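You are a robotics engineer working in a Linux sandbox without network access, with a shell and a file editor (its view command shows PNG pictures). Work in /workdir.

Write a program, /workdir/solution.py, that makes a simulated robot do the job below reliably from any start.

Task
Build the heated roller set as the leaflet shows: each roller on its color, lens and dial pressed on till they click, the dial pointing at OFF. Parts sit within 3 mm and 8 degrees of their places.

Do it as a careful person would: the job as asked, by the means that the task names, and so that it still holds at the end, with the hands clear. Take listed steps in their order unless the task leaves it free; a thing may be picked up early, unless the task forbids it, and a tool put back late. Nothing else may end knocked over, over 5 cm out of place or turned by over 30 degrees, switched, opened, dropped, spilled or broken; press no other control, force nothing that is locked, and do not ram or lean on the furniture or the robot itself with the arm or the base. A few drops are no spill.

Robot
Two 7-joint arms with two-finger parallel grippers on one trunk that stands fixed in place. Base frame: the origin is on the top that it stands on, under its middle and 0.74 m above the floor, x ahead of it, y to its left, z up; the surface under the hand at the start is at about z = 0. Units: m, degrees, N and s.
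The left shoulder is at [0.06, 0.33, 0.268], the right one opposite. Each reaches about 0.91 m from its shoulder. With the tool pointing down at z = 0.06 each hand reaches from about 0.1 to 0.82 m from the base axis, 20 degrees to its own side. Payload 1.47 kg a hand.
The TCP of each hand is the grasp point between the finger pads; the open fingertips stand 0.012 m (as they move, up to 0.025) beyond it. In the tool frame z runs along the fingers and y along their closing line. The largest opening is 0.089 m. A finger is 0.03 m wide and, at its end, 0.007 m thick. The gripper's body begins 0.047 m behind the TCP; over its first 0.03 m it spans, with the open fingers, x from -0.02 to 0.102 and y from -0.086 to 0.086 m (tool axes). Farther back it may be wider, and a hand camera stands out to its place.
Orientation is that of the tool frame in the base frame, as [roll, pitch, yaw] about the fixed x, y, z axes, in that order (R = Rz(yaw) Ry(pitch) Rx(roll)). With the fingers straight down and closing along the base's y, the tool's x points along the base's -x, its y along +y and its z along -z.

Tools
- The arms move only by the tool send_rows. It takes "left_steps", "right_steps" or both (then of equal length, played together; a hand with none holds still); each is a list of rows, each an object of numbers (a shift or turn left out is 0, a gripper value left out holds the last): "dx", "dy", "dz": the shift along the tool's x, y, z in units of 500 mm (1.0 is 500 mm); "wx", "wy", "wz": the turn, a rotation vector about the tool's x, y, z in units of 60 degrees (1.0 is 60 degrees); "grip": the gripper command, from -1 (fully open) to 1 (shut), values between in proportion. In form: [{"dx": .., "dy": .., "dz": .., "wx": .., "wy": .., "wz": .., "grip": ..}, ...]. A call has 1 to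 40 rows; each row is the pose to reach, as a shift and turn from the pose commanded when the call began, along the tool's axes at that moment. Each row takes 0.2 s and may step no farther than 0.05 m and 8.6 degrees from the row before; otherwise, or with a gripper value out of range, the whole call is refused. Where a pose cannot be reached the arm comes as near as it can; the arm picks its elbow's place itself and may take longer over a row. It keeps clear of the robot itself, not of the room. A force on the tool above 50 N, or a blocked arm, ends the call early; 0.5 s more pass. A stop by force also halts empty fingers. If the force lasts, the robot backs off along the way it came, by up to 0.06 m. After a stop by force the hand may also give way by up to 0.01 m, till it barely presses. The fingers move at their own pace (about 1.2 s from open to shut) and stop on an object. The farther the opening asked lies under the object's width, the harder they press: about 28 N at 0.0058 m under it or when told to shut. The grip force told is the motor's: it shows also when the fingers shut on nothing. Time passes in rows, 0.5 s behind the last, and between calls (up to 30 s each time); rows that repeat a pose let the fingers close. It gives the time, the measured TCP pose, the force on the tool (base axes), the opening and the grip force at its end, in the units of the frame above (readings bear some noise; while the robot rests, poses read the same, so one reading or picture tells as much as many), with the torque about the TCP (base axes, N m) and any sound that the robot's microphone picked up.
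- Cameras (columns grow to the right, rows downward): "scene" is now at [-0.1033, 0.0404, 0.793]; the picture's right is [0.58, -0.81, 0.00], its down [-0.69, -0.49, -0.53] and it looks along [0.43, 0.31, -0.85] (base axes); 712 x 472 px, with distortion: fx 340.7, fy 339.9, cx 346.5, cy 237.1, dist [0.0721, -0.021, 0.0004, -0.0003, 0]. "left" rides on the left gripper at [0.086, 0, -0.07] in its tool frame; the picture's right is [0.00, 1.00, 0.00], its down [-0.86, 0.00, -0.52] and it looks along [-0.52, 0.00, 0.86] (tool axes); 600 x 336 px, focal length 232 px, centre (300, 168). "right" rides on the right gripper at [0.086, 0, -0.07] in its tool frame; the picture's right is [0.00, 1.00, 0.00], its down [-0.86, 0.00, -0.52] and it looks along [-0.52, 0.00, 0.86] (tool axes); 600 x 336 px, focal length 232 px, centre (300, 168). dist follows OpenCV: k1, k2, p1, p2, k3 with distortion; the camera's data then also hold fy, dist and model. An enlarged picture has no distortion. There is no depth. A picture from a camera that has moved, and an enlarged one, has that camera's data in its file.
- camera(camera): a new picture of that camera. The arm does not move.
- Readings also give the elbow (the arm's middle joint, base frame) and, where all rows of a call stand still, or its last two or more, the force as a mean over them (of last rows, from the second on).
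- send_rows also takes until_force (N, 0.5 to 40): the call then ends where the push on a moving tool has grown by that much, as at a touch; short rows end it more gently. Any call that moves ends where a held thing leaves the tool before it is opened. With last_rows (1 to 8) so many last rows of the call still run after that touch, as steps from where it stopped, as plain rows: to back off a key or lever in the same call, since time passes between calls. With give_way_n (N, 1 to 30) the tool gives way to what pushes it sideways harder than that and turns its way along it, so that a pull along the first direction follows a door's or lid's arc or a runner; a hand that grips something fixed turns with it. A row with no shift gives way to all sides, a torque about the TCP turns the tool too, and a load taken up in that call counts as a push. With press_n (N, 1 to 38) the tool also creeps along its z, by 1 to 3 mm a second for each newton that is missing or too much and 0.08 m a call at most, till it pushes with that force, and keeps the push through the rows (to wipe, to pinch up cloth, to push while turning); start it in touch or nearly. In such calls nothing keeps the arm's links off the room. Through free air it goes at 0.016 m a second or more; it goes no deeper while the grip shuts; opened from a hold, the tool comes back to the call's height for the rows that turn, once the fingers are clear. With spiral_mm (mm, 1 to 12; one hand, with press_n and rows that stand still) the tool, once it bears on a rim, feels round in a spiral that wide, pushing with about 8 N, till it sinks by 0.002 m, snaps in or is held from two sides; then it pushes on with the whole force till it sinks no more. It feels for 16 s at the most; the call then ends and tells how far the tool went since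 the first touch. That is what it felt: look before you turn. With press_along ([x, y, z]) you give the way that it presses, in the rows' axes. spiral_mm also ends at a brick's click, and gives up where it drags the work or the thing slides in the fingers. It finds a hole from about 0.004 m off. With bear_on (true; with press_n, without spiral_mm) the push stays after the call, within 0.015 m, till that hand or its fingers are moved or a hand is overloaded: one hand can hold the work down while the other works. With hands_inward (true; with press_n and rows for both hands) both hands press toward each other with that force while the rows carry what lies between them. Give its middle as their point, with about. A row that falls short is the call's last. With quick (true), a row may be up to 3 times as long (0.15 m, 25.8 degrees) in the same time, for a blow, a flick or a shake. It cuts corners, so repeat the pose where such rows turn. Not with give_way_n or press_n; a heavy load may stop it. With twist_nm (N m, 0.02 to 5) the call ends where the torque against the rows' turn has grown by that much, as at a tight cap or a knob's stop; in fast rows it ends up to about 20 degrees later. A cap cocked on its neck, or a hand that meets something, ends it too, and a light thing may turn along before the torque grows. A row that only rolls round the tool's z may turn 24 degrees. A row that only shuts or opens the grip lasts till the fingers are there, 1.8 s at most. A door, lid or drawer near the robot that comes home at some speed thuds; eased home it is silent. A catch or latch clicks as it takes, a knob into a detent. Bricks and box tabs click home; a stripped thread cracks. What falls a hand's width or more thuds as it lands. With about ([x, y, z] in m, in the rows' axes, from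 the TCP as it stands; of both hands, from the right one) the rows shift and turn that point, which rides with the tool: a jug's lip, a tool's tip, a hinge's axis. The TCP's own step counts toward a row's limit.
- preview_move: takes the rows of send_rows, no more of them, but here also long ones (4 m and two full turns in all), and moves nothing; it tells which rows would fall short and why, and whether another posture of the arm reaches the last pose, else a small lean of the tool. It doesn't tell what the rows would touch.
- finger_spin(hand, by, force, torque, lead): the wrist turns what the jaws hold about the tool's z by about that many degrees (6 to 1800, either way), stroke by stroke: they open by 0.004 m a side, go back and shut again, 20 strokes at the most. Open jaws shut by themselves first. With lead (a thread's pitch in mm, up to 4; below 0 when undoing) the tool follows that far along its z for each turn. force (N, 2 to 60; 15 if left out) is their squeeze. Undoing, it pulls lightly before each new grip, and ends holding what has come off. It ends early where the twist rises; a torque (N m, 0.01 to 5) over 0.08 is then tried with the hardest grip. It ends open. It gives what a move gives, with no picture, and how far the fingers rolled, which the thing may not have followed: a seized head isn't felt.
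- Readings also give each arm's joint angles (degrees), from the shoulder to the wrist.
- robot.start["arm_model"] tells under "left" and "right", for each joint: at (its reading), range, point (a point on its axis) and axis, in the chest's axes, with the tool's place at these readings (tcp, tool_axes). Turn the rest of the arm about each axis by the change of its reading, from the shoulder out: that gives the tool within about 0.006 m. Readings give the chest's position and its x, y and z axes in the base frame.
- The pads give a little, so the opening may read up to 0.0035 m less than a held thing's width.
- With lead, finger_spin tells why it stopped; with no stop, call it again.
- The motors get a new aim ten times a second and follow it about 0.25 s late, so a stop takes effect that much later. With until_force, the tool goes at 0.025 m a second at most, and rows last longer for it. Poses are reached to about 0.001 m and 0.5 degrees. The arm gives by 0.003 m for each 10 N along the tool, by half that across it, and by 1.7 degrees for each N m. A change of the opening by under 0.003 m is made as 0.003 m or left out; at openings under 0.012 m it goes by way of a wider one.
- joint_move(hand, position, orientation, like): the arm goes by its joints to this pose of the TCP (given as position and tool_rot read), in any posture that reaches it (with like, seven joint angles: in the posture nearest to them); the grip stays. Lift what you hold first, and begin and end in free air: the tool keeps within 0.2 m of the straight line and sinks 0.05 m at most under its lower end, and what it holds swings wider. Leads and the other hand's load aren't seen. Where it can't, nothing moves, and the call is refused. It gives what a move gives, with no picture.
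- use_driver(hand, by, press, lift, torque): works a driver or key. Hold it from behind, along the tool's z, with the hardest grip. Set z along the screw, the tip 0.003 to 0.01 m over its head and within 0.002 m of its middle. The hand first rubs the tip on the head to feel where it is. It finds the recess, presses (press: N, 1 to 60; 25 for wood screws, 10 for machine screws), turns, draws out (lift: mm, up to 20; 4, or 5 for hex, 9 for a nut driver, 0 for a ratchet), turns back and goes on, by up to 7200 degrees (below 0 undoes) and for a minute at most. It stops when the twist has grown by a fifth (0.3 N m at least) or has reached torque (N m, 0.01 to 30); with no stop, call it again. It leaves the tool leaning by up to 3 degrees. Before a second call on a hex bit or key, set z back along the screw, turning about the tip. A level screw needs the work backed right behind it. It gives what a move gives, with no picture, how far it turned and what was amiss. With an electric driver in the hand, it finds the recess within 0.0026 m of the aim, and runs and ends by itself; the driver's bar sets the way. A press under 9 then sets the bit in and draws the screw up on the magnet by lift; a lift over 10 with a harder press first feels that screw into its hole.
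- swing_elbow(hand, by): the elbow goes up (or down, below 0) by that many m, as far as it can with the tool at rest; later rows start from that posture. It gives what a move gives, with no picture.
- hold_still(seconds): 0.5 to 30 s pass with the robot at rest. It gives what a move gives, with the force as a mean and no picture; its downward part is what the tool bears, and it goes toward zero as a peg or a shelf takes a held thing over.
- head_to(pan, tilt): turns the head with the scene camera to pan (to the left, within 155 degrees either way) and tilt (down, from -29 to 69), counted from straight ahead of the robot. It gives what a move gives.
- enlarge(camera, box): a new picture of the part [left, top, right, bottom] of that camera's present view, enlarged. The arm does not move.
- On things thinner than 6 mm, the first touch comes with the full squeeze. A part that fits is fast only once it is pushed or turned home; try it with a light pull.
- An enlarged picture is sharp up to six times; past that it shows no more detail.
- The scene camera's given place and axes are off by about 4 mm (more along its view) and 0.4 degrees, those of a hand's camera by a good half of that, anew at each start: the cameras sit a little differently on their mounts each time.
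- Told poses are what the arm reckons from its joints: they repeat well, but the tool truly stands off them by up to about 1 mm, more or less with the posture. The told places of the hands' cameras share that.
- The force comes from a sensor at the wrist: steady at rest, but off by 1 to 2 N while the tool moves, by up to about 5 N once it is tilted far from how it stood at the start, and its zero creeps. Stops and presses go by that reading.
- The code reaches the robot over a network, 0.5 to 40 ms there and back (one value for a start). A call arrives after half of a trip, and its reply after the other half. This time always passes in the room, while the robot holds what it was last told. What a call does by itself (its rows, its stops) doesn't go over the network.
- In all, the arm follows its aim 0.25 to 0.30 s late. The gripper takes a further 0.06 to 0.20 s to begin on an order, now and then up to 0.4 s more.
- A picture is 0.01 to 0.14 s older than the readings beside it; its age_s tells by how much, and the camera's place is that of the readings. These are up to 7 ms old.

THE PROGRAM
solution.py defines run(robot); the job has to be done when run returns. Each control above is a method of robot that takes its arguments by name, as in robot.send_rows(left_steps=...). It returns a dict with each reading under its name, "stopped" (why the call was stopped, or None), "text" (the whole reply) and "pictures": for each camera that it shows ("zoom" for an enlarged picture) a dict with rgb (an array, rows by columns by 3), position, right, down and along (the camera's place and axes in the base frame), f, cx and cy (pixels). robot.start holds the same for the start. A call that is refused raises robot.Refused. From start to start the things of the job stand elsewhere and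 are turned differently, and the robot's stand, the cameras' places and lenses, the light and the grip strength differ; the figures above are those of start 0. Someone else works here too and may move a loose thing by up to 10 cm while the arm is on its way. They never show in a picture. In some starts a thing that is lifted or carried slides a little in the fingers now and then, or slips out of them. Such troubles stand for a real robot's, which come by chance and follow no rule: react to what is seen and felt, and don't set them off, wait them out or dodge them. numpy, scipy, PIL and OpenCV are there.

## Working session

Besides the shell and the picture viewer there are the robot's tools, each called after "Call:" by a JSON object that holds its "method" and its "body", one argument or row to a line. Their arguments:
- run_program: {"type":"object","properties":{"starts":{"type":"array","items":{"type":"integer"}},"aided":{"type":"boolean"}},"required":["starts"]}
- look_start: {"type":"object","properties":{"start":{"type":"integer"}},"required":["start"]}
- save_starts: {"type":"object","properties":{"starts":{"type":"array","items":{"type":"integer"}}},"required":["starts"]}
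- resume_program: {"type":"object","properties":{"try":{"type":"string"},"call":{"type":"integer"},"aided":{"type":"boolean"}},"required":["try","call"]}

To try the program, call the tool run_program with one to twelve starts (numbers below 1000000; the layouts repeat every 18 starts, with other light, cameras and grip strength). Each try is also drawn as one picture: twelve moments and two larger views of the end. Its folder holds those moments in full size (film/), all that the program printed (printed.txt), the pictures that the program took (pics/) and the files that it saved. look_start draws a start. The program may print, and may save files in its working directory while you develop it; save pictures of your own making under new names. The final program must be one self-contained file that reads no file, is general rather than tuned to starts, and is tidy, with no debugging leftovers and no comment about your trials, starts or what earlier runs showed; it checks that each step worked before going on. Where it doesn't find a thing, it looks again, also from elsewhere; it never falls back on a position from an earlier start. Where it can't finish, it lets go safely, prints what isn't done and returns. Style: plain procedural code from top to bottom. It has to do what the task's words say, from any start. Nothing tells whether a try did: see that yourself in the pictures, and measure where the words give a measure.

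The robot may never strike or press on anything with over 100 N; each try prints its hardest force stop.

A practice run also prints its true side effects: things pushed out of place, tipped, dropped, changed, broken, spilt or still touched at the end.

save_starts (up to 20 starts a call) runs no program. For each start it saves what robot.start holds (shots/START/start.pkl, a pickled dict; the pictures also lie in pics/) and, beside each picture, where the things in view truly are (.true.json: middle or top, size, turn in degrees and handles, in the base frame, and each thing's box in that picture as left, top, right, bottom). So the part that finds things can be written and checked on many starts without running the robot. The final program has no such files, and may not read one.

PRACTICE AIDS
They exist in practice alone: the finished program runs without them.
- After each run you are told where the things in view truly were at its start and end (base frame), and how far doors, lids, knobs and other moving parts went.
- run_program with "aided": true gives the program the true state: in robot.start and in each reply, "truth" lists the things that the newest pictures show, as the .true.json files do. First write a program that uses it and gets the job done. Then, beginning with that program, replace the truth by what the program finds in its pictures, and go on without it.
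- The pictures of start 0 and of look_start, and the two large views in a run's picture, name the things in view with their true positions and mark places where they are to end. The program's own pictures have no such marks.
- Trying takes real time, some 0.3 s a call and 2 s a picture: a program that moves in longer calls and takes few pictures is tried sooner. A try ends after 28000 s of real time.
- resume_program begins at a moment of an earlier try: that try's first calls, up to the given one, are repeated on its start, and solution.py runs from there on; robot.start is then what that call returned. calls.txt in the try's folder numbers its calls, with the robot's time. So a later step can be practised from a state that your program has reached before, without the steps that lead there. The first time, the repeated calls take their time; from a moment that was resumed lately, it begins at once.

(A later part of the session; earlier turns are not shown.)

```bash
cd /workdir && ls && wc -l src/*.py dev/*.py && cat src/00_head.py src/10_geom.py src/15_models.py
```

```text
dev
mk.sh
pics
runs
shots
solution.py
src
start0
tab.py
    24 src/00_head.py
   121 src/10_geom.py
   157 src/15_models.py
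   119 src/20_robot.py
   198 src/30_move.py
   187 src/40_see.py
   123 src/45_find.py
   180 src/50_look.py
   151 src/60_plan.py
   275 src/70_handle.py
    29 src/90_run.py
    70 dev/base0.py
     7 dev/caps.py
    28 dev/debug.py
    25 dev/e_common.py
    23 dev/e_geo.py
    35 dev/e_prev.py
     9 dev/e_survey.py
     8 dev/ed.py
    71 dev/fc.py
    12 dev/k0.py
    46 dev/lib.py
    11 dev/mont.py
    72 dev/pfit.py
     8 dev/show.py
    14 dev/t1.py
    17 dev/t10.py
    15 dev/t11.py
     5 dev/t12.py
     6 dev/t13.py
    13 dev/t14.py
    13 dev/t15.py
     6 dev/t16.py
    13 dev/t17.py
     7 dev/t18.py
    14 dev/t19.py
    14 dev/t2.py
    15 dev/t20.py
    14 dev/t21.py
     8 dev/t22.py
    23 dev/t23.py
    16 dev/t24.py
    27 dev/t25.py
    25 dev/t26.py
    17 dev/t27.py
    20 dev/t28.py
    14 dev/t29.py
    11 dev/t3.py
    29 dev/t30.py
    13 dev/t31.py
     6 dev/t32.py
    12 dev/t4.py
    25 dev/t5.py
     9 dev/t6.py
    11 dev/t7.py
    42 dev/u.py
  2463 total
"""Builds the heated roller set: deck, rollers, dial, lens, pin tub and cover, in the leaflet's order."""

import cv2
import numpy as np
from numpy.linalg import inv, norm
from scipy.sparse.csgraph import dijkstra
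from scipy.spatial.transform import Rotation

HANDS = ("left", "right")
OTHER = {"left": "right", "right": "left"}

now = {}      # the robot, its newest readings and where its hand cameras sit
room = {}     # fixed obstacles by name, each a list of solids
parts = []    # what is known of each piece of the set


class Trouble(Exception):
    """A step did not work out; the message says what was seen or felt."""


class GiveUp(Exception):
    """The job cannot be finished."""


# ---------------------------------------------------------------------------
# Poses (4 x 4 matrices; metres and degrees) and solids
# ---------------------------------------------------------------------------

def pose(p=(0, 0, 0), R=np.eye(3)):
    T = np.zeros(np.broadcast_shapes(np.shape(p)[:-1], np.shape(R)[:-2]) + (4, 4))
    T[..., :3, :3], T[..., :3, 3], T[..., 3, 3] = R, p, 1
    return T


def shift(x=0.0, y=0.0, z=0.0):
    return pose(np.stack(np.broadcast_arrays(x, y, z), -1))


def turn(axis, degrees):
    a = np.radians(degrees)
    T = pose(np.zeros(np.shape(a) + (3,)))
    i, j = {"x": (1, 2), "y": (2, 0), "z": (0, 1)}[axis]
    T[..., i, i] = T[..., j, j] = np.cos(a)
    T[..., j, i], T[..., i, j] = np.sin(a), -np.sin(a)
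    return T


def flat_pose(x, y, z, yaw=0.0):
    return shift(x, y, z) @ turn("z", yaw)


def apply(T, points):
    """The points (n x 3) moved by one pose, or by each of several."""
    return np.asarray(points, float) @ np.swapaxes(T[..., :3, :3], -1, -2) + T[..., None, :3, 3]


def unit(v):
    return v / np.maximum(norm(v, axis=-1, keepdims=True), 1e-12)


def axis_pose(p, z):
    """A pose at p whose z axis points along z."""
    z = unit(np.asarray(z, float))
    x = unit(np.cross((0, 1, 0) if abs(z[2]) > 0.7 else (0, 0, 1), z))
    return pose(p, np.column_stack([x, np.cross(z, x), z]))


def yaw_of(T):
    return np.degrees(np.arctan2(T[..., 1, 0], T[..., 0, 0]))


def lean_of(T):
    return np.degrees(np.arccos(np.clip(T[..., 2, 2], -1, 1)))


def wrap(angle, period=360):
    return (angle + period / 2) % period - period / 2


def gap(A, B):
    """Distance and angle between two poses."""
    cosine = (np.sum(A[..., :3, :3] * B[..., :3, :3], (-1, -2)) - 1) / 2
    return norm(A[..., :3, 3] - B[..., :3, 3], axis=-1), np.degrees(np.arccos(np.clip(cosine, -1, 1)))


# A solid is (pose, half sizes, radius of its upright edges, thickness of a rounded skin).

def block(x, y, z, corner=0.0, skin=0.0):
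    return pose(np.mean([x, y, z], 1)), np.ptp([x, y, z], axis=1) / 2, corner, skin


def drum(radius, z, x=0.0, y=0.0):
    return block((x - radius, x + radius), (y - radius, y + radius), z, radius)


def rod(a, b, radius):
    a, b = np.array(a, float), np.array(b, float)
    return axis_pose((a + b) / 2, b - a), np.array([0, 0, norm(b - a) / 2]), 0.0, radius


def moved(T, solids):
    return [(T @ place, half, corner, skin) for place, half, corner, skin in solids]


def packed(solids):
    places, halves, corners, skins = map(np.array, zip(*solids))
    return inv(places), halves, corners, skins


def distances(points, pack, which=slice(None)):
    """Signed distance of the points to each of the packed solids (solids x points)."""
    inverse, half, corner, skin = (field[which] for field in pack)
    d = np.abs(apply(inverse, points)) - half[:, None]
    x, y, z = d[..., 0] + corner[:, None], d[..., 1] + corner[:, None], d[..., 2]
    flat = np.sqrt(np.maximum(x, 0) ** 2 + np.maximum(y, 0) ** 2) + np.minimum(np.maximum(x, y), 0) - corner[:, None]
    outside = np.sqrt(np.maximum(flat, 0) ** 2 + np.maximum(z, 0) ** 2)
    return outside + np.minimum(np.maximum(flat, z), 0) - skin[:, None]


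def probes(solids):
    """Balls (x, y, z, radius) that fill the solids."""
    balls = []
    for place, half, corner, skin in solids:
        spacing = max(0.008, skin, half.max() / 2 * (skin == 0))
        axes = [np.linspace(-h, h, int(np.ceil(2 * h / spacing - 1e-6)) + 1) for h in half]
        p = np.stack(np.meshgrid(*axes), -1).reshape(-1, 3)
        core = np.clip(p[:, :2], corner - half[:2], half[:2] - corner)
        p[:, :2] = core + unit(p[:, :2] - core) * np.minimum(norm(p[:, :2] - core, axis=1, keepdims=True), corner)
        balls.append(np.column_stack([apply(place, p), np.full(len(p), skin)]))
    return np.vstack(balls)


def clearance(frames, balls, pack, enough=0.04):
    """For each frame, how far the balls that ride on it stay from the packed solids (at most `enough`)."""
    middle = (balls[:, :3].min(0) + balls[:, :3].max(0)) / 2
    reach = np.max(norm(balls[:, :3] - middle, axis=1) + balls[:, 3])
    which, frame = np.nonzero(distances(apply(frames, [middle])[:, 0], pack) < reach + enough)
    least = np.full(len(frames), enough)
    for k in range(0, len(frame), 2000):
        some = slice(k, k + 2000)
        near = distances(apply(frames[frame[some]], balls[:, :3]), pack, which[some]) - balls[:, 3]
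        np.minimum.at(least, frame[some], near.min(1))
    return least


# ---------------------------------------------------------------------------
# What the things look like (sizes in this section are in millimetres)
# ---------------------------------------------------------------------------
# A model has convex `pieces`, whose outlines are its edges in a picture, `solids` to keep clear of,
# `marks` (colour, points, their normals), the ways it `rests` on a level top, and the `period` of its symmetry.

# Ranges of hue, saturation and brightness, with the table's white as 1.
COLOURS = {
    "purple": ((250, 282), (0.27, 1), (0.1, 9)), "orange": ((13, 38), (0.38, 1), (0.12, 9)),
    "green": ((110, 150), (0.25, 1), (0.1, 9)), "pink": ((325, 348), (0.3, 1), (0.2, 9)),
    "red": ((349, 372), (0.42, 1), (0.2, 9)), "blue": ((203, 229), (0.16, 0.38), (0.22, 0.8)),
    "lilac": ((231, 320), (0.08, 0.26), (0.36, 1.1)), "dark": ((0, 360), (0, 0.16), (0, 0.55)),
    "pale": ((0, 360), (0, 0.2), (0.66, 9)),
}
ROLLERS = {"large": (17.5, "purple"), "medium": (14.5, "orange"), "small": (11.5, "green")}
POSTS = [(side * 40 * k, side * 28, kind) for side in (1, -1)
         for k, kind in zip(range(-2, 3), ("large", "large", "medium", "small", "small"))]
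UP = np.array([0, 0, 1.0])


def mm(values):
    return np.array(values, float) / 1000


def hull(profile, x=0, y=0, stretch=(0, 0)):
    """The corners of a body turned from (radius, height) pairs, drawn out to a rounded box by `stretch`."""
    a = np.radians(np.add.outer((0, 90, 180, 270), np.linspace(0, 90, 11)))
    circle = np.stack([np.cos(a), np.sin(a)], -1)
    centres = np.sign(circle[:, 5:6]) * stretch + (x, y)
    return mm(np.vstack([np.column_stack([(centres + r * circle).reshape(-1, 2), np.full(a.size, z)]) for r, z in profile]))


def box(half_x, half_y, z, corner=0, y=0):
    return block(mm((-half_x, half_x)), mm((y - half_y, y + half_y)), mm(z), corner / 1000)


def can(radius, z, x=0, y=0):
    return drum(radius / 1000, mm(z), x / 1000, y / 1000)


def spots(xs, ys, z):
    return mm([(x, y, z) for x in xs for y in ys])


def ring(radius, heights, count=8, x=0, y=0):
    a = np.arange(count) * 2 * np.pi / count
    return np.vstack([mm(np.column_stack([x + radius * np.cos(a), y + radius * np.sin(a), z + 0 * a])) for z in heights])


def side_mark(colour, radius, heights):
    points = ring(radius, heights, 12)
    return colour, points, unit(points * (1, 1, 0))


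def model_of(pieces, solids, marks, period, rests=(np.eye(4),), yaws=None):
    corners = np.vstack(pieces)
    return {"pieces": pieces, "solids": solids, "marks": marks, "period": period, "rests": rests, "yaws": yaws,
            "middle": UP * corners[:, 2].max() / 2, "size": norm(np.ptp(corners, axis=0)) / 2}


def lying(radius, height):
    return shift(z=radius / 1000) @ turn("y", 90) @ shift(z=-height / 2000)


def flipped(height):
    return shift(z=height / 1000) @ turn("x", 180)


def roller_model(r, colour):
    pieces = [hull([(3.55, 62.1)]), hull([(r - 1, 62)]), hull([(r, 57.9), (r, 61), (r - 1, 62)]),
              hull([(r - 0.9, 5.2), (r - 0.9, 57)]), hull([(r - 0.5, 0), (r, 0.5), (r, 4.2)])]
    marks = [side_mark(colour, r - 1.5, (5, 22, 39, 56)), (colour, ring(r - 3, [62]), UP), ("pale", ring(1, [62], 4), UP)]
    return model_of(pieces, [can(r - 0.9, (0, 62)), can(r, (0, 4.2)), can(r, (57.9, 62))], marks, 0, (np.eye(4), lying(r, 62)))


def heater_model():
    posts = [(x, y + 25) for x, y, _ in POSTS]
    pieces = [hull([(12, 42)], stretch=(106, 74)), hull([(0, 44.6)], y=25, stretch=(107, 52.7)),
              hull([(17, 42)], -75, -59), hull([(4.4, 42)], 0, -59), hull([(3, 42), (3, 51), (2.1, 52)], 70, -59)]
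    pieces += [hull([(6, 45), (6, 94), (3.5, 100)], x, y) for x, y in posts] + [hull([(3.5, 100)], x, y) for x, y in posts]
    solids = [box(118, 86, (0, 42), 12), box(107, 52.7, (42, 44.6), y=25), can(3, (42, 52), 70, -59)]
    marks = [("pale", np.vstack([spots((-106, 106), (-74, -37, 0, 37, 74), 42), spots((-53, 0, 53), (-74, 74), 42)]), UP),
             ("blue", np.vstack([spots((-135, 135), (-50, 0, 50), 20), spots((-80, -30, 30, 80), (-103, 103), 20)]), UP)]
    return model_of(pieces, solids + [can(6, (44, 100), x, y) for x, y in posts], marks, 360)


def deck_model():
    pieces = [hull([(4, 0), (4, 4)], stretch=(101.7, 48)), hull([(1, 4), (1, 25), (0, 26)], stretch=(28.8, 1.9))]
    pieces += [hull([(r, 4.2)], x, y) for x, y, kind in POSTS for r in (7.9, ROLLERS[kind][0] + 1.55)]
    marks = [(colour, np.vstack([ring(r / 2 + 4.7, [4], 4, x, y) for x, y, size in POSTS if size == kind]), UP)
             for kind, (r, colour) in ROLLERS.items()]
    marks.insert(0, ("dark", spots((-95, -60, 0, 60, 95), (0,), 4), UP))
    return model_of(pieces, [box(106, 52, (0, 4), 4), box(30, 3, (4, 26))], marks, 180)


def cover_model():
    pieces = [hull([(2.2, 81.5), (2.2, 97.2), (1.55, 98.75), (0, 99.4)], stretch=(32.5, 4.45)),
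              hull([(2.4, 0), (2.4, 79.1), (1.7, 80.8), (0, 81.5)], stretch=(107.7, 53.6))]
    marks = [("dark", spots((-29, -15, 0, 15, 29), (0,), 92), UP),
             ("lilac", np.vstack([spots((-98, -60, 60, 98), (-42, 0, 42), 81), spots((0,), (-42, 42), 81)]), UP)]
    return model_of(pieces, [box(110, 56, (0, 81.5)), box(35, 6.8, (81, 99.4))], marks, 180)


def dial_model():
    pieces = [hull([(12.9, 17)]), hull([(14, 0), (14, 15.9), (12.9, 17)]), hull([(0, 17.3)], y=7.3, stretch=(1.3, 5.3))]
    marks = [side_mark("dark", 12.5, (8,)), ("dark", ring(9, [17])[np.r_[:1, 4:8]], UP),
             ("pale", spots((0,), (4.5, 7, 9.5), 17), UP), ("not dark", ring(23, [8]), UP)]
    return model_of(pieces, [can(14, (0, 17))], marks, 360)


def lens_model():
    pieces = [hull([(7, 7), (7, 16.4), (4.7, 18.9), (0, 19.4)]), hull([(3, 0), (4, 0.9), (4, 7)])]
    marks = [side_mark("red", 5.5, (9, 12, 15)), ("red", ring(2, (2, 4, 6), 4), np.zeros(3)),
             ("not red", np.vstack([ring(8.5, [2]), ring(3, [-5, 25], 4)]), np.zeros(3))]
    return model_of(pieces, [can(7, (7, 19.4)), can(4, (0, 7))], marks, 0, (lying(7, 19.4), np.eye(4), shift(z=0.002)))


def tub_model():
    pieces = [hull([(16.55, 28.3), (16.55, 34.4), (16.1, 34.8)]), hull([(14.7, 0), (15.9, 1.2), (15.9, 28.3)])]
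    marks = [("pink", ring(13.5, [35]), UP), side_mark("pink", 16, (31.5,)), side_mark("not pink", 16, (4, 20))]
    return model_of(pieces, [can(15.9, (0, 35)), can(16.5, (28.3, 35))], marks, 0, (np.eye(4), lying(16.2, 35), flipped(35)))


def leaflet_model():
    board = turn("x", 60)
    lines = [((-201, s), (201, s)) for s in (10, 101, 187, 276)] + [((u, 0), (u, 305)) for u in (-210, 210)]
    lines += [((0, 10), (0, 276)), ((-100, 101), (-100, 276)), ((100, 101), (100, 276))]
    pieces = [apply(board, mm([a + (0,), b + (0,)])) for a, b in lines]
    marks = [("pale", spots((-190, -165, -30, 30, 170, 190), (25, 50, 75), 0)),
             ("not pale", np.vstack([spots((65, 100, 135), (50, 72), 0), spots((-120, -100, -80), (52, 70), 0)]))]
    marks = [(colour, apply(board, points), board[:3, 2]) for colour, points in marks]
    solids = moved(board, [box(210, 152.5, (-40, 0), y=152.5)]) + [box(210, 70, (0, 140), y=150)]
    return model_of(pieces, solids, marks, 360, yaws=np.arange(-114, -65, 3))


def mat_model():
    marks = [(colour, points, UP) for colour, x, y in (("blue", 334, 136), ("not blue", 352, 153))
             for points in (spots(range(-320, 321, 40), (-y, y), 0), *(spots((end,), range(-120, 121, 20), 0) for end in (x, -x)))]
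    return model_of([hull([(0, 0)], stretch=(343.5, 144.5))], [], marks, 180, yaws=np.arange(-96, -83, 2))


def peg_model():
    marks = [("pale", ring(1.5, [9], 4), UP), ("blue", ring(13, [4]), UP)]
    return model_of([hull([(5.3, 0), (5.3, 8), (3.8, 10)]), hull([(3.8, 10)])], [can(5.5, (0, 10))], marks, 0)


def holder_model():
    marks = [("pale", spots((-9, 9), (-9, 0, 9), 9), UP), ("not pale", ring(1.5, [8], 4), UP), ("blue", ring(24, [4]), UP)]
    pieces = [hull([(3, 9)], stretch=(10, 10)), hull([(4.6, 9)])]
    return model_of(pieces, [box(13, 13, (0, 9), 3)], marks, 90)


MODELS = {kind: roller_model(r, colour) for kind, (r, colour) in ROLLERS.items()}
MODELS.update(heater=heater_model(), deck=deck_model(), cover=cover_model(), dial=dial_model(), lens=lens_model(),
              tub=tub_model(), leaflet=leaflet_model(), mat=mat_model(), peg=peg_model(), holder=holder_model())
```

```bash
cd /workdir && cat src/20_robot.py src/30_move.py
```

```text
# ---------------------------------------------------------------------------
# The robot's shape and kinematics
# ---------------------------------------------------------------------------

SIDE = {"left": 1, "right": -1}
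SHOULDER = {hand: np.array([0.06, 0.33 * SIDE[hand], 0.268]) for hand in HANDS}
JOINT_LOW = np.array([-175, -116, -175, -3, -175, -95, -175.0])
JOINT_HIGH = np.array([175, 118, 175, 181, 175, 178, 175.0])
JOINT_LEVER = np.array([0.7, 0.7, 0.5, 0.55, 0.25, 0.3, 0.12])
WIDEST = 0.0889

# Joints, tool and links with all joints at zero, measured from the shoulder.
JOINT_POINTS = np.array([[0, 0, 0], [0, 0, 0], [0, 0, 0.293], [0.0525, 0, 0.293], [-0.025, 0, 0.6355],
                         [-0.025, 0, 0.6355], [-0.101, 0, 0.7325]])
TOOL_AT_ZERO = shift(-0.101, 0, 0.8823) @ turn("z", 180)
PEDESTAL = [rod((0, 0, -0.25), (0, 0, -0.1), 0.05), rod((0, 0, -0.1), (0, 0, 0), 0.058), drum(0.065, (-0.268, -0.255))]
LINKS = {
    2: [rod((0, 0.015, 0), (0, -0.08, 0), 0.05), rod((0, -0.08, 0), (0, -0.08, 0.115), 0.048),
        rod((0, -0.08, 0.115), (0, 0, 0.125), 0.045), rod((0, 0, 0.125), (0, 0, 0.2), 0.045)],
    3: [rod((0, 0, 0.2), (0.0525, -0.005, 0.293), 0.05), rod((0.0525, 0, 0.293), (0.0525, 0.07, 0.293), 0.045)],
    4: [rod((0.0525, 0.07, 0.293), (-0.025, 0.07, 0.385), 0.043), rod((-0.025, 0.07, 0.385), (-0.025, 0, 0.39), 0.043),
        rod((-0.025, 0, 0.39), (-0.025, 0, 0.46), 0.043)],
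    5: [rod((-0.025, 0, 0.46), (-0.025, 0, 0.52), 0.042), rod((-0.02, 0.03, 0.55), (-0.025, 0.055, 0.6355), 0.04)],
    6: [rod((-0.025, 0, 0.6355), (-0.101, 0, 0.63), 0.042), rod((-0.101, 0, 0.63), (-0.101, 0, 0.7), 0.04)],
}
LINK_BALLS = {link: probes(solids) for link, solids in LINKS.items()}
LINK_PACKS = {link: packed(solids) for link, solids in LINKS.items()}
MAST = [drum(0.047, (0, 0.052)), drum(0.037, (0.05, 0.09)), block((-0.105, 0.075), (-0.028, 0.028), (0.088, 0.114)),
        block((-0.105, -0.03), (-0.042, 0.042), (0.088, 0.114)), rod((0, 0, 0.11), (-0.055, 0, 0.34), 0.024),
        rod((-0.055, 0, 0.34), (-0.14, 0, 0.74), 0.024), rod((-0.12, -0.04, 0.79), (-0.12, 0.04, 0.79), 0.08)]


def fingertip(opening):
    """How far the fingertips stand beyond the TCP at this opening."""
    return np.sqrt(0.055 ** 2 - (opening / 2 - 0.009) ** 2) - 0.031


def finger_solids(opening):
    tip, solids = fingertip(opening), []
    for side in (1, -1):
        y = side * (opening / 2 + np.array([0, 0.007, 0.0065, 0.012]))
        knuckle = (0, side * (0.041 + 0.4 * opening), tip - 0.076)
        solids += [block((-0.016, 0.016), y[:2], (tip - 0.011, tip)),
                   block((-0.0095, 0.0095), y[[2, 2]], (tip - 0.036, tip - 0.016), skin=0.0065),
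                   rod((0, y[3], tip - 0.046), knuckle, 0.013), rod(knuckle, (0, side * 0.04, -0.09), 0.012)]
    return solids


PALM = [block((-0.004, 0.004), (-0.024, 0.024), (-0.125, -0.075), skin=0.03), rod((0, 0, -0.14), (0, 0, -0.165), 0.046),
        rod((0.089, 0, -0.078), (0.095, 0, -0.088), 0.019), rod((0.035, 0, -0.122), (0.09, 0, -0.085), 0.009),
        block((-0.047, -0.04), (-0.009, 0.009), (-0.11, -0.09), skin=0.012)]
PALM_BALLS = probes(PALM)


def link_frames(hand, q):
    """For each posture: the frames of the pedestal (0) and the links (1 to 6), and the tool's pose (7)."""
    q = np.atleast_2d(q)
    frames = [pose(np.tile(SHOULDER[hand], (len(q), 1)))]
    for j, point in enumerate(JOINT_POINTS):
        step = turn("y", q[:, j]) if j % 2 else turn("z", -SIDE[hand] * q[:, j])
        step[:, :3, 3] = point - step[:, :3, :3] @ point
        frames.append(frames[-1] @ step)
    return frames[:7] + [frames[7] @ TOOL_AT_ZERO]


def postures(hand, tools, rolls=np.arange(-165, 166, 6.0)):
    """Joint angles that reach each tool pose: four for each angle of the last joint, NaN where there are none."""
    sense = -SIDE[hand]
    upper, fore = JOINT_POINTS[3], JOINT_POINTS[4] - JOINT_POINTS[3]
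    frame6 = (tools @ inv(TOOL_AT_ZERO))[:, None] @ shift(*JOINT_POINTS[6]) @ turn("z", -sense * rolls)
    wrist = apply(frame6, [JOINT_POINTS[5] - JOINT_POINTS[6]])[..., 0, :] - SHOULDER[hand]
    d = np.einsum("...ji,...j->...i", frame6[..., :3, :3], wrist)
    found = []
    with np.errstate(invalid="ignore"):
        bend = np.arccos((np.sum(d * d, -1) - upper @ upper - fore @ fore) / (2 * norm(upper) * norm(fore)))
        q4 = np.degrees(bend + np.arctan2(upper[0], upper[2]) - np.arctan2(fore[0], fore[2]))
        arm = turn("y", -q4)[..., :3, :3] @ upper + fore
        for branch in (1, -1):
            q6 = np.degrees(branch * np.arccos(arm[..., 2] / np.hypot(d[..., 0], d[..., 2]))
                            - np.arctan2(d[..., 0], d[..., 2]))
            d5 = (turn("y", q6)[..., :3, :3] @ d[..., None])[..., 0] * np.sign(arm[..., :1])
            q5 = -np.degrees(np.arctan2(d5[..., 1], d5[..., 0]))
            R = frame6 @ turn("y", -q6) @ turn("z", -q5) @ turn("y", -q4)
            for flip in (1, -1):
                q1 = np.degrees(np.arctan2(flip * R[..., 1, 2], flip * R[..., 0, 2]))
                q3 = np.degrees(np.arctan2(flip * R[..., 2, 1], -flip * R[..., 2, 0]))
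                found.append(np.stack([sense * q1, flip * lean_of(R), sense * q3, q4, sense * q5, wrap(q6),
                                       rolls + 0 * q4], -1))
    q = np.concatenate(found, 1)
    q[~well_defined(q)] = np.nan
    return q


def well_defined(q):
    """Inside the joints' ranges, and off the postures in which two joints line up."""
    inside = np.all((q > JOINT_LOW + 5) & (q < JOINT_HIGH - 5), -1)
    return inside & (np.abs(q[..., 1]) > 8) & (np.abs(q[..., 5]) > 10) & (q[..., 3] > 35)


def arm_solids(hand, q=None):
    """The arm as it stands, or as it would in the posture q."""
    frames = link_frames(hand, joints(hand) if q is None else q)
    T = tool(hand) if q is None else frames[7][0]
    solids = moved(frames[0][0], PEDESTAL) + moved(T, PALM + finger_solids(now[hand + "_opening"]))
    return solids + [solid for link in LINKS for solid in moved(frames[link][0], LINKS[link])]


def arm_clearance(hand, q, pack, hand_balls):
    """How far the links stay from the obstacles, and the whole arm from itself; the hand's own room isn't counted."""
    frames = link_frames(hand, q)
    base = packed(moved(pose(SHOULDER[hand]), PEDESTAL))
    around = [clearance(frames[link], LINK_BALLS[link], pack) for link in LINKS]
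    within = []
    for link, balls, others in ((5, LINK_BALLS[5], (2,)), (6, LINK_BALLS[6], (2,)), (7, hand_balls, (2, 3, 4, 5))):
        within.append(clearance(frames[link], balls, base))
        within += [clearance(inv(frames[k]) @ frames[link], balls, LINK_PACKS[k]) + 0.01 * (k == 5) for k in others]
    return np.minimum(np.min(around, 0) - 0.005, np.min(within, 0) + 0.008)


# ---------------------------------------------------------------------------
# Moving
# ---------------------------------------------------------------------------

TABLE = block((-2, 2), (-2, 2), (-1, 0))
TRAVEL_FLOOR = block((-2, 2), (-2, 2), (-1, 0.055))
PARKED = {"left": np.array([0, -65, 0, 125, 0, 95, 0.0]), "right": np.array([-15, -50, 0, 125, 0, 90, 0.0])}
dice = np.random.default_rng(0)


def note(reply):
    """Keep the readings of a reply, and let held and seated parts follow what carries them."""
    now.update({key: value for key, value in reply.items() if key.startswith(HANDS)})
    for part in parts:
        if part["hand"]:
            part["T"] = tool(part["hand"]) @ part["in_hand"]
        elif part["seated"]:
            part["T"] = parts[0]["T"] @ part["seat"]
    return reply


def call(name, **arguments):
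    return note(getattr(now["robot"], name)(**arguments))


def tool(hand):
    return pose(now[hand + "_position"], Rotation.from_euler("xyz", now[hand + "_tool_rot"], degrees=True).as_matrix())


def joints(hand):
    return np.array(now[hand + "_joint angles"], float)


def held_by(hand):
    return next((part for part in parts if part["hand"] == hand), None)


def solids_of(part):
    return moved(part["T"], MODELS[part["kind"]]["solids"])


def things(without=()):
    """The solids of the room and of all parts whose place is known."""
    known = [part for part in parts if part["T"] is not None and not any(part is other for other in without)]
    return [solid for group in list(room.values()) + list(map(solids_of, known)) for solid in group]


def hand_balls(hand):
    part = held_by(hand)
    load = moved(part["in_hand"], MODELS[part["kind"]]["solids"]) if part else []
    return probes(PALM + finger_solids(now[hand + "_opening"]) + load)


def effort(a, b):
    """A measure of how long the way between two postures takes."""
    step = np.abs(a - b)
    return step.max(-1) + 0.2 * step[..., :6].sum(-1)


def strain(q):
    """A price for postures that leave the arm little room to make corrections."""
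    near_end = np.maximum(25 - np.minimum(q - JOINT_LOW, JOINT_HIGH - q), 0).sum(-1)
    lined_up = np.maximum((16, 55, 30) - np.abs(q[..., [1, 3, 5]]), 0).sum(-1)
    return 4 * near_end + 3 * lined_up + 0.4 * np.abs(q[..., [2, 4]]).sum(-1)


def reach(hand, tools, back, opening, part=None, cargo=(), margin=0.001, other=None):
    """The price of reaching each tool pose straight from `back` (a shift) away, inf where there is no way, and the
    best posture to hover in. The hand may touch the part, and the links must keep off the cargo. The other arm
    counts as parked unless its solids are given."""
    back = np.broadcast_to(back, (len(tools), 3))
    solids = things([part]) + (other or arm_solids(OTHER[hand], PARKED[OTHER[hand]]))
    balls, pack = probes(PALM + finger_solids(opening)), packed(solids)
    price, best = np.full(len(tools), np.inf), np.full((len(tools), 7), np.nan)
    left = np.nonzero(apply(tools, balls[:, :3])[..., 2].min(1) > 0.0005)[0]
    hand_room = np.ones(len(tools))
    for share in (0, 0.1, 0.25, 0.5, 0.75, 1):
        free = clearance(pose(share * back[left]) @ tools[left], balls, pack)
        hand_room[left] = np.minimum(hand_room[left], free if share else 1)
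        left = left[free > margin]
    low, high = postures(hand, tools[left]), postures(hand, pose(back[left]) @ tools[left])
    k, j = np.nonzero(np.abs(low - high).max(-1) < 50)
    low, high, k = low[k, j], high[k, j], left[k]
    cost = 0.4 * effort(high, joints(hand)) + strain(low) + strain(high) / 2 + 30000 * np.maximum(0.008 - hand_room[k], 0)
    pack = packed(solids + list(cargo) + [TABLE])
    for some in np.array_split(np.argsort(cost), len(k) // 150 + 1):
        some = some[cost[some] < price[k[some]]]
        if len(some):
            arm_room = np.minimum(*[arm_clearance(hand, q[some], pack, balls) for q in (low, high)])
            total = np.where(arm_room > 0.008, cost[some] + 8000 * np.maximum(0.03 - arm_room, 0), np.inf)
            for i, value in zip(some, total):
                if value < price[k[i]]:
                    price[k[i]], best[k[i]] = value, high[i]
    return price, best


def route(hand, goals):
    """Postures that lead, by straight moves of the joints, from the present one to one of the goals."""
    pack, balls = packed(things([held_by(hand)]) + arm_solids(OTHER[hand]) + [TRAVEL_FLOOR]), hand_balls(hand)
    ends = np.vstack([joints(hand), goals])

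    def room_at(q):
        return np.minimum(arm_clearance(hand, q, pack, balls), clearance(link_frames(hand, q)[7], balls, pack))

    def free(q):
        away = np.maximum(np.abs(q[:, None] - ends).max(-1) - 15, 0)
        return room_at(q) >= np.minimum((room_at_ends - 0.003 + 0.0003 * away).min(1), margin)

    def passable(a, b):
        share = np.linspace(0, 1, int(np.radians(np.abs(b - a)) @ JOINT_LEVER / 0.03) + 3)[:, None]
        q = a + share * (b - a)
        p = link_frames(hand, q)[7][:, :3, 3]
        direct = norm(p - p[0] - share * (p[-1] - p[0]), axis=1).max() < 0.18
        return direct and p[:, 2].min() > min(p[0, 2], p[-1, 2]) - 0.04 and free(q[::4]).all() and free(q).all()

    room_at_ends = room_at(ends)
    for count, margin in ((0, 0.02), (200, 0.02), (400, 0.014), (900, 0.008)):
        between = ends[0] + (ends[dice.integers(1, len(ends), count)] - ends[0]) * dice.uniform(-0.3, 1.3, (count, 1)).clip(0, 1)
        nodes = between + dice.normal(size=(count, 7)) * dice.choice((12, 25, 50), (count, 1))
        nodes = nodes[well_defined(nodes)]
        nodes = np.vstack([ends, nodes[free(nodes)] if len(nodes) else nodes])
        cost = effort(nodes[:, None], nodes) + 50
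        cost[1:len(ends)] = 0
        tried = set()
        for _ in range(len(ends) + count):
            total, before = dijkstra(cost, indices=0, return_predecessors=True)
            path = [1 + np.argmin(total[1:len(ends)])]
            if np.isinf(total[path[0]]):
                break
            while path[0]:
                path.insert(0, before[path[0]])
            for a, b in zip(path, path[1:]):
                if (a, b) not in tried and not passable(nodes[a], nodes[b]):
                    cost[a, b] = cost[b, a] = 0
                    break
                tried.add((a, b))
            else:
                return nodes[path[1:]]
    raise Trouble(f"the {hand} arm found no free way")


def travel(hand, goals):
    """Take the arm through free air to one of these postures."""
    goals, now[hand + " way out"] = np.atleast_2d(goals), UP
    for _ in range(6):
        path = route(hand, goals)
        for count, q in enumerate(path, 1):
            T = link_frames(hand, q)[7][0]
            angles = Rotation.from_matrix(T[:3, :3]).as_euler("xyz", degrees=True)
            try:
                reply = call("joint_move", hand=hand, position=T[:3, 3].tolist(), orientation=angles.tolist(), like=q.tolist())
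            except now["robot"].Refused:
                goals = goals[np.any(goals != q, 1) | (len(goals) == 1)]
                break
            check_hold(hand, reply)
            if reply["stopped"]:
                raise Trouble(f"the {hand} arm was stopped on its way: {reply['stopped']}")
            if count == len(path):
                return check_hold(hand, call("hold_still", seconds=0.5))
            if np.abs(joints(hand) - q).max() > 8:
                break
    raise Trouble(f"the {hand} arm did not follow its way")


def go(hand, goal):
    """Travel to a posture, after parking the other arm unless it holds something."""
    other = OTHER[hand]
    if not held_by(other) and np.abs(joints(other) - PARKED[other])[:6].max() > 6:
        travel(other, np.append(PARKED[other][:6], np.clip(joints(other)[6], -90, 90)))
    travel(hand, goal)


def check_hold(hand, reply):
    """Notice it when the held part has left the fingers."""
    part = held_by(hand)
    if part and now[hand + "_opening"] < max(part["width"] - 0.007, 0.0012):
        part.update(hand=None, last=part["T"], T=None)
        raise Trouble(f"the {part['name']} is no longer between the fingers")
    return reply


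def rows_between(start, goal, step=0.04):
    change = inv(start) @ goal
    move, spin = change[:3, 3], Rotation.from_matrix(change[:3, :3]).as_rotvec(degrees=True)
    count = int(min(40, max(1, np.ceil(norm(move) / step), np.ceil(norm(spin) / 6))))
    whole = np.concatenate([move / 0.5, spin / 60])
    return [dict(zip(("dx", "dy", "dz", "wx", "wy", "wz"), (whole * k / count).tolist())) for k in range(1, count + 1)]


def slide(hand, goal, step=0.02, **options):
    """Move the tool in a straight line."""
    return check_hold(hand, call("send_rows", **{hand + "_steps": rows_between(tool(hand), goal, step)}, **options))


def set_opening(hand, opening):
    return call("send_rows", **{hand + "_steps": [{"grip": float(np.clip(1 - 2 * opening / WIDEST, -1, 1))}]})
```

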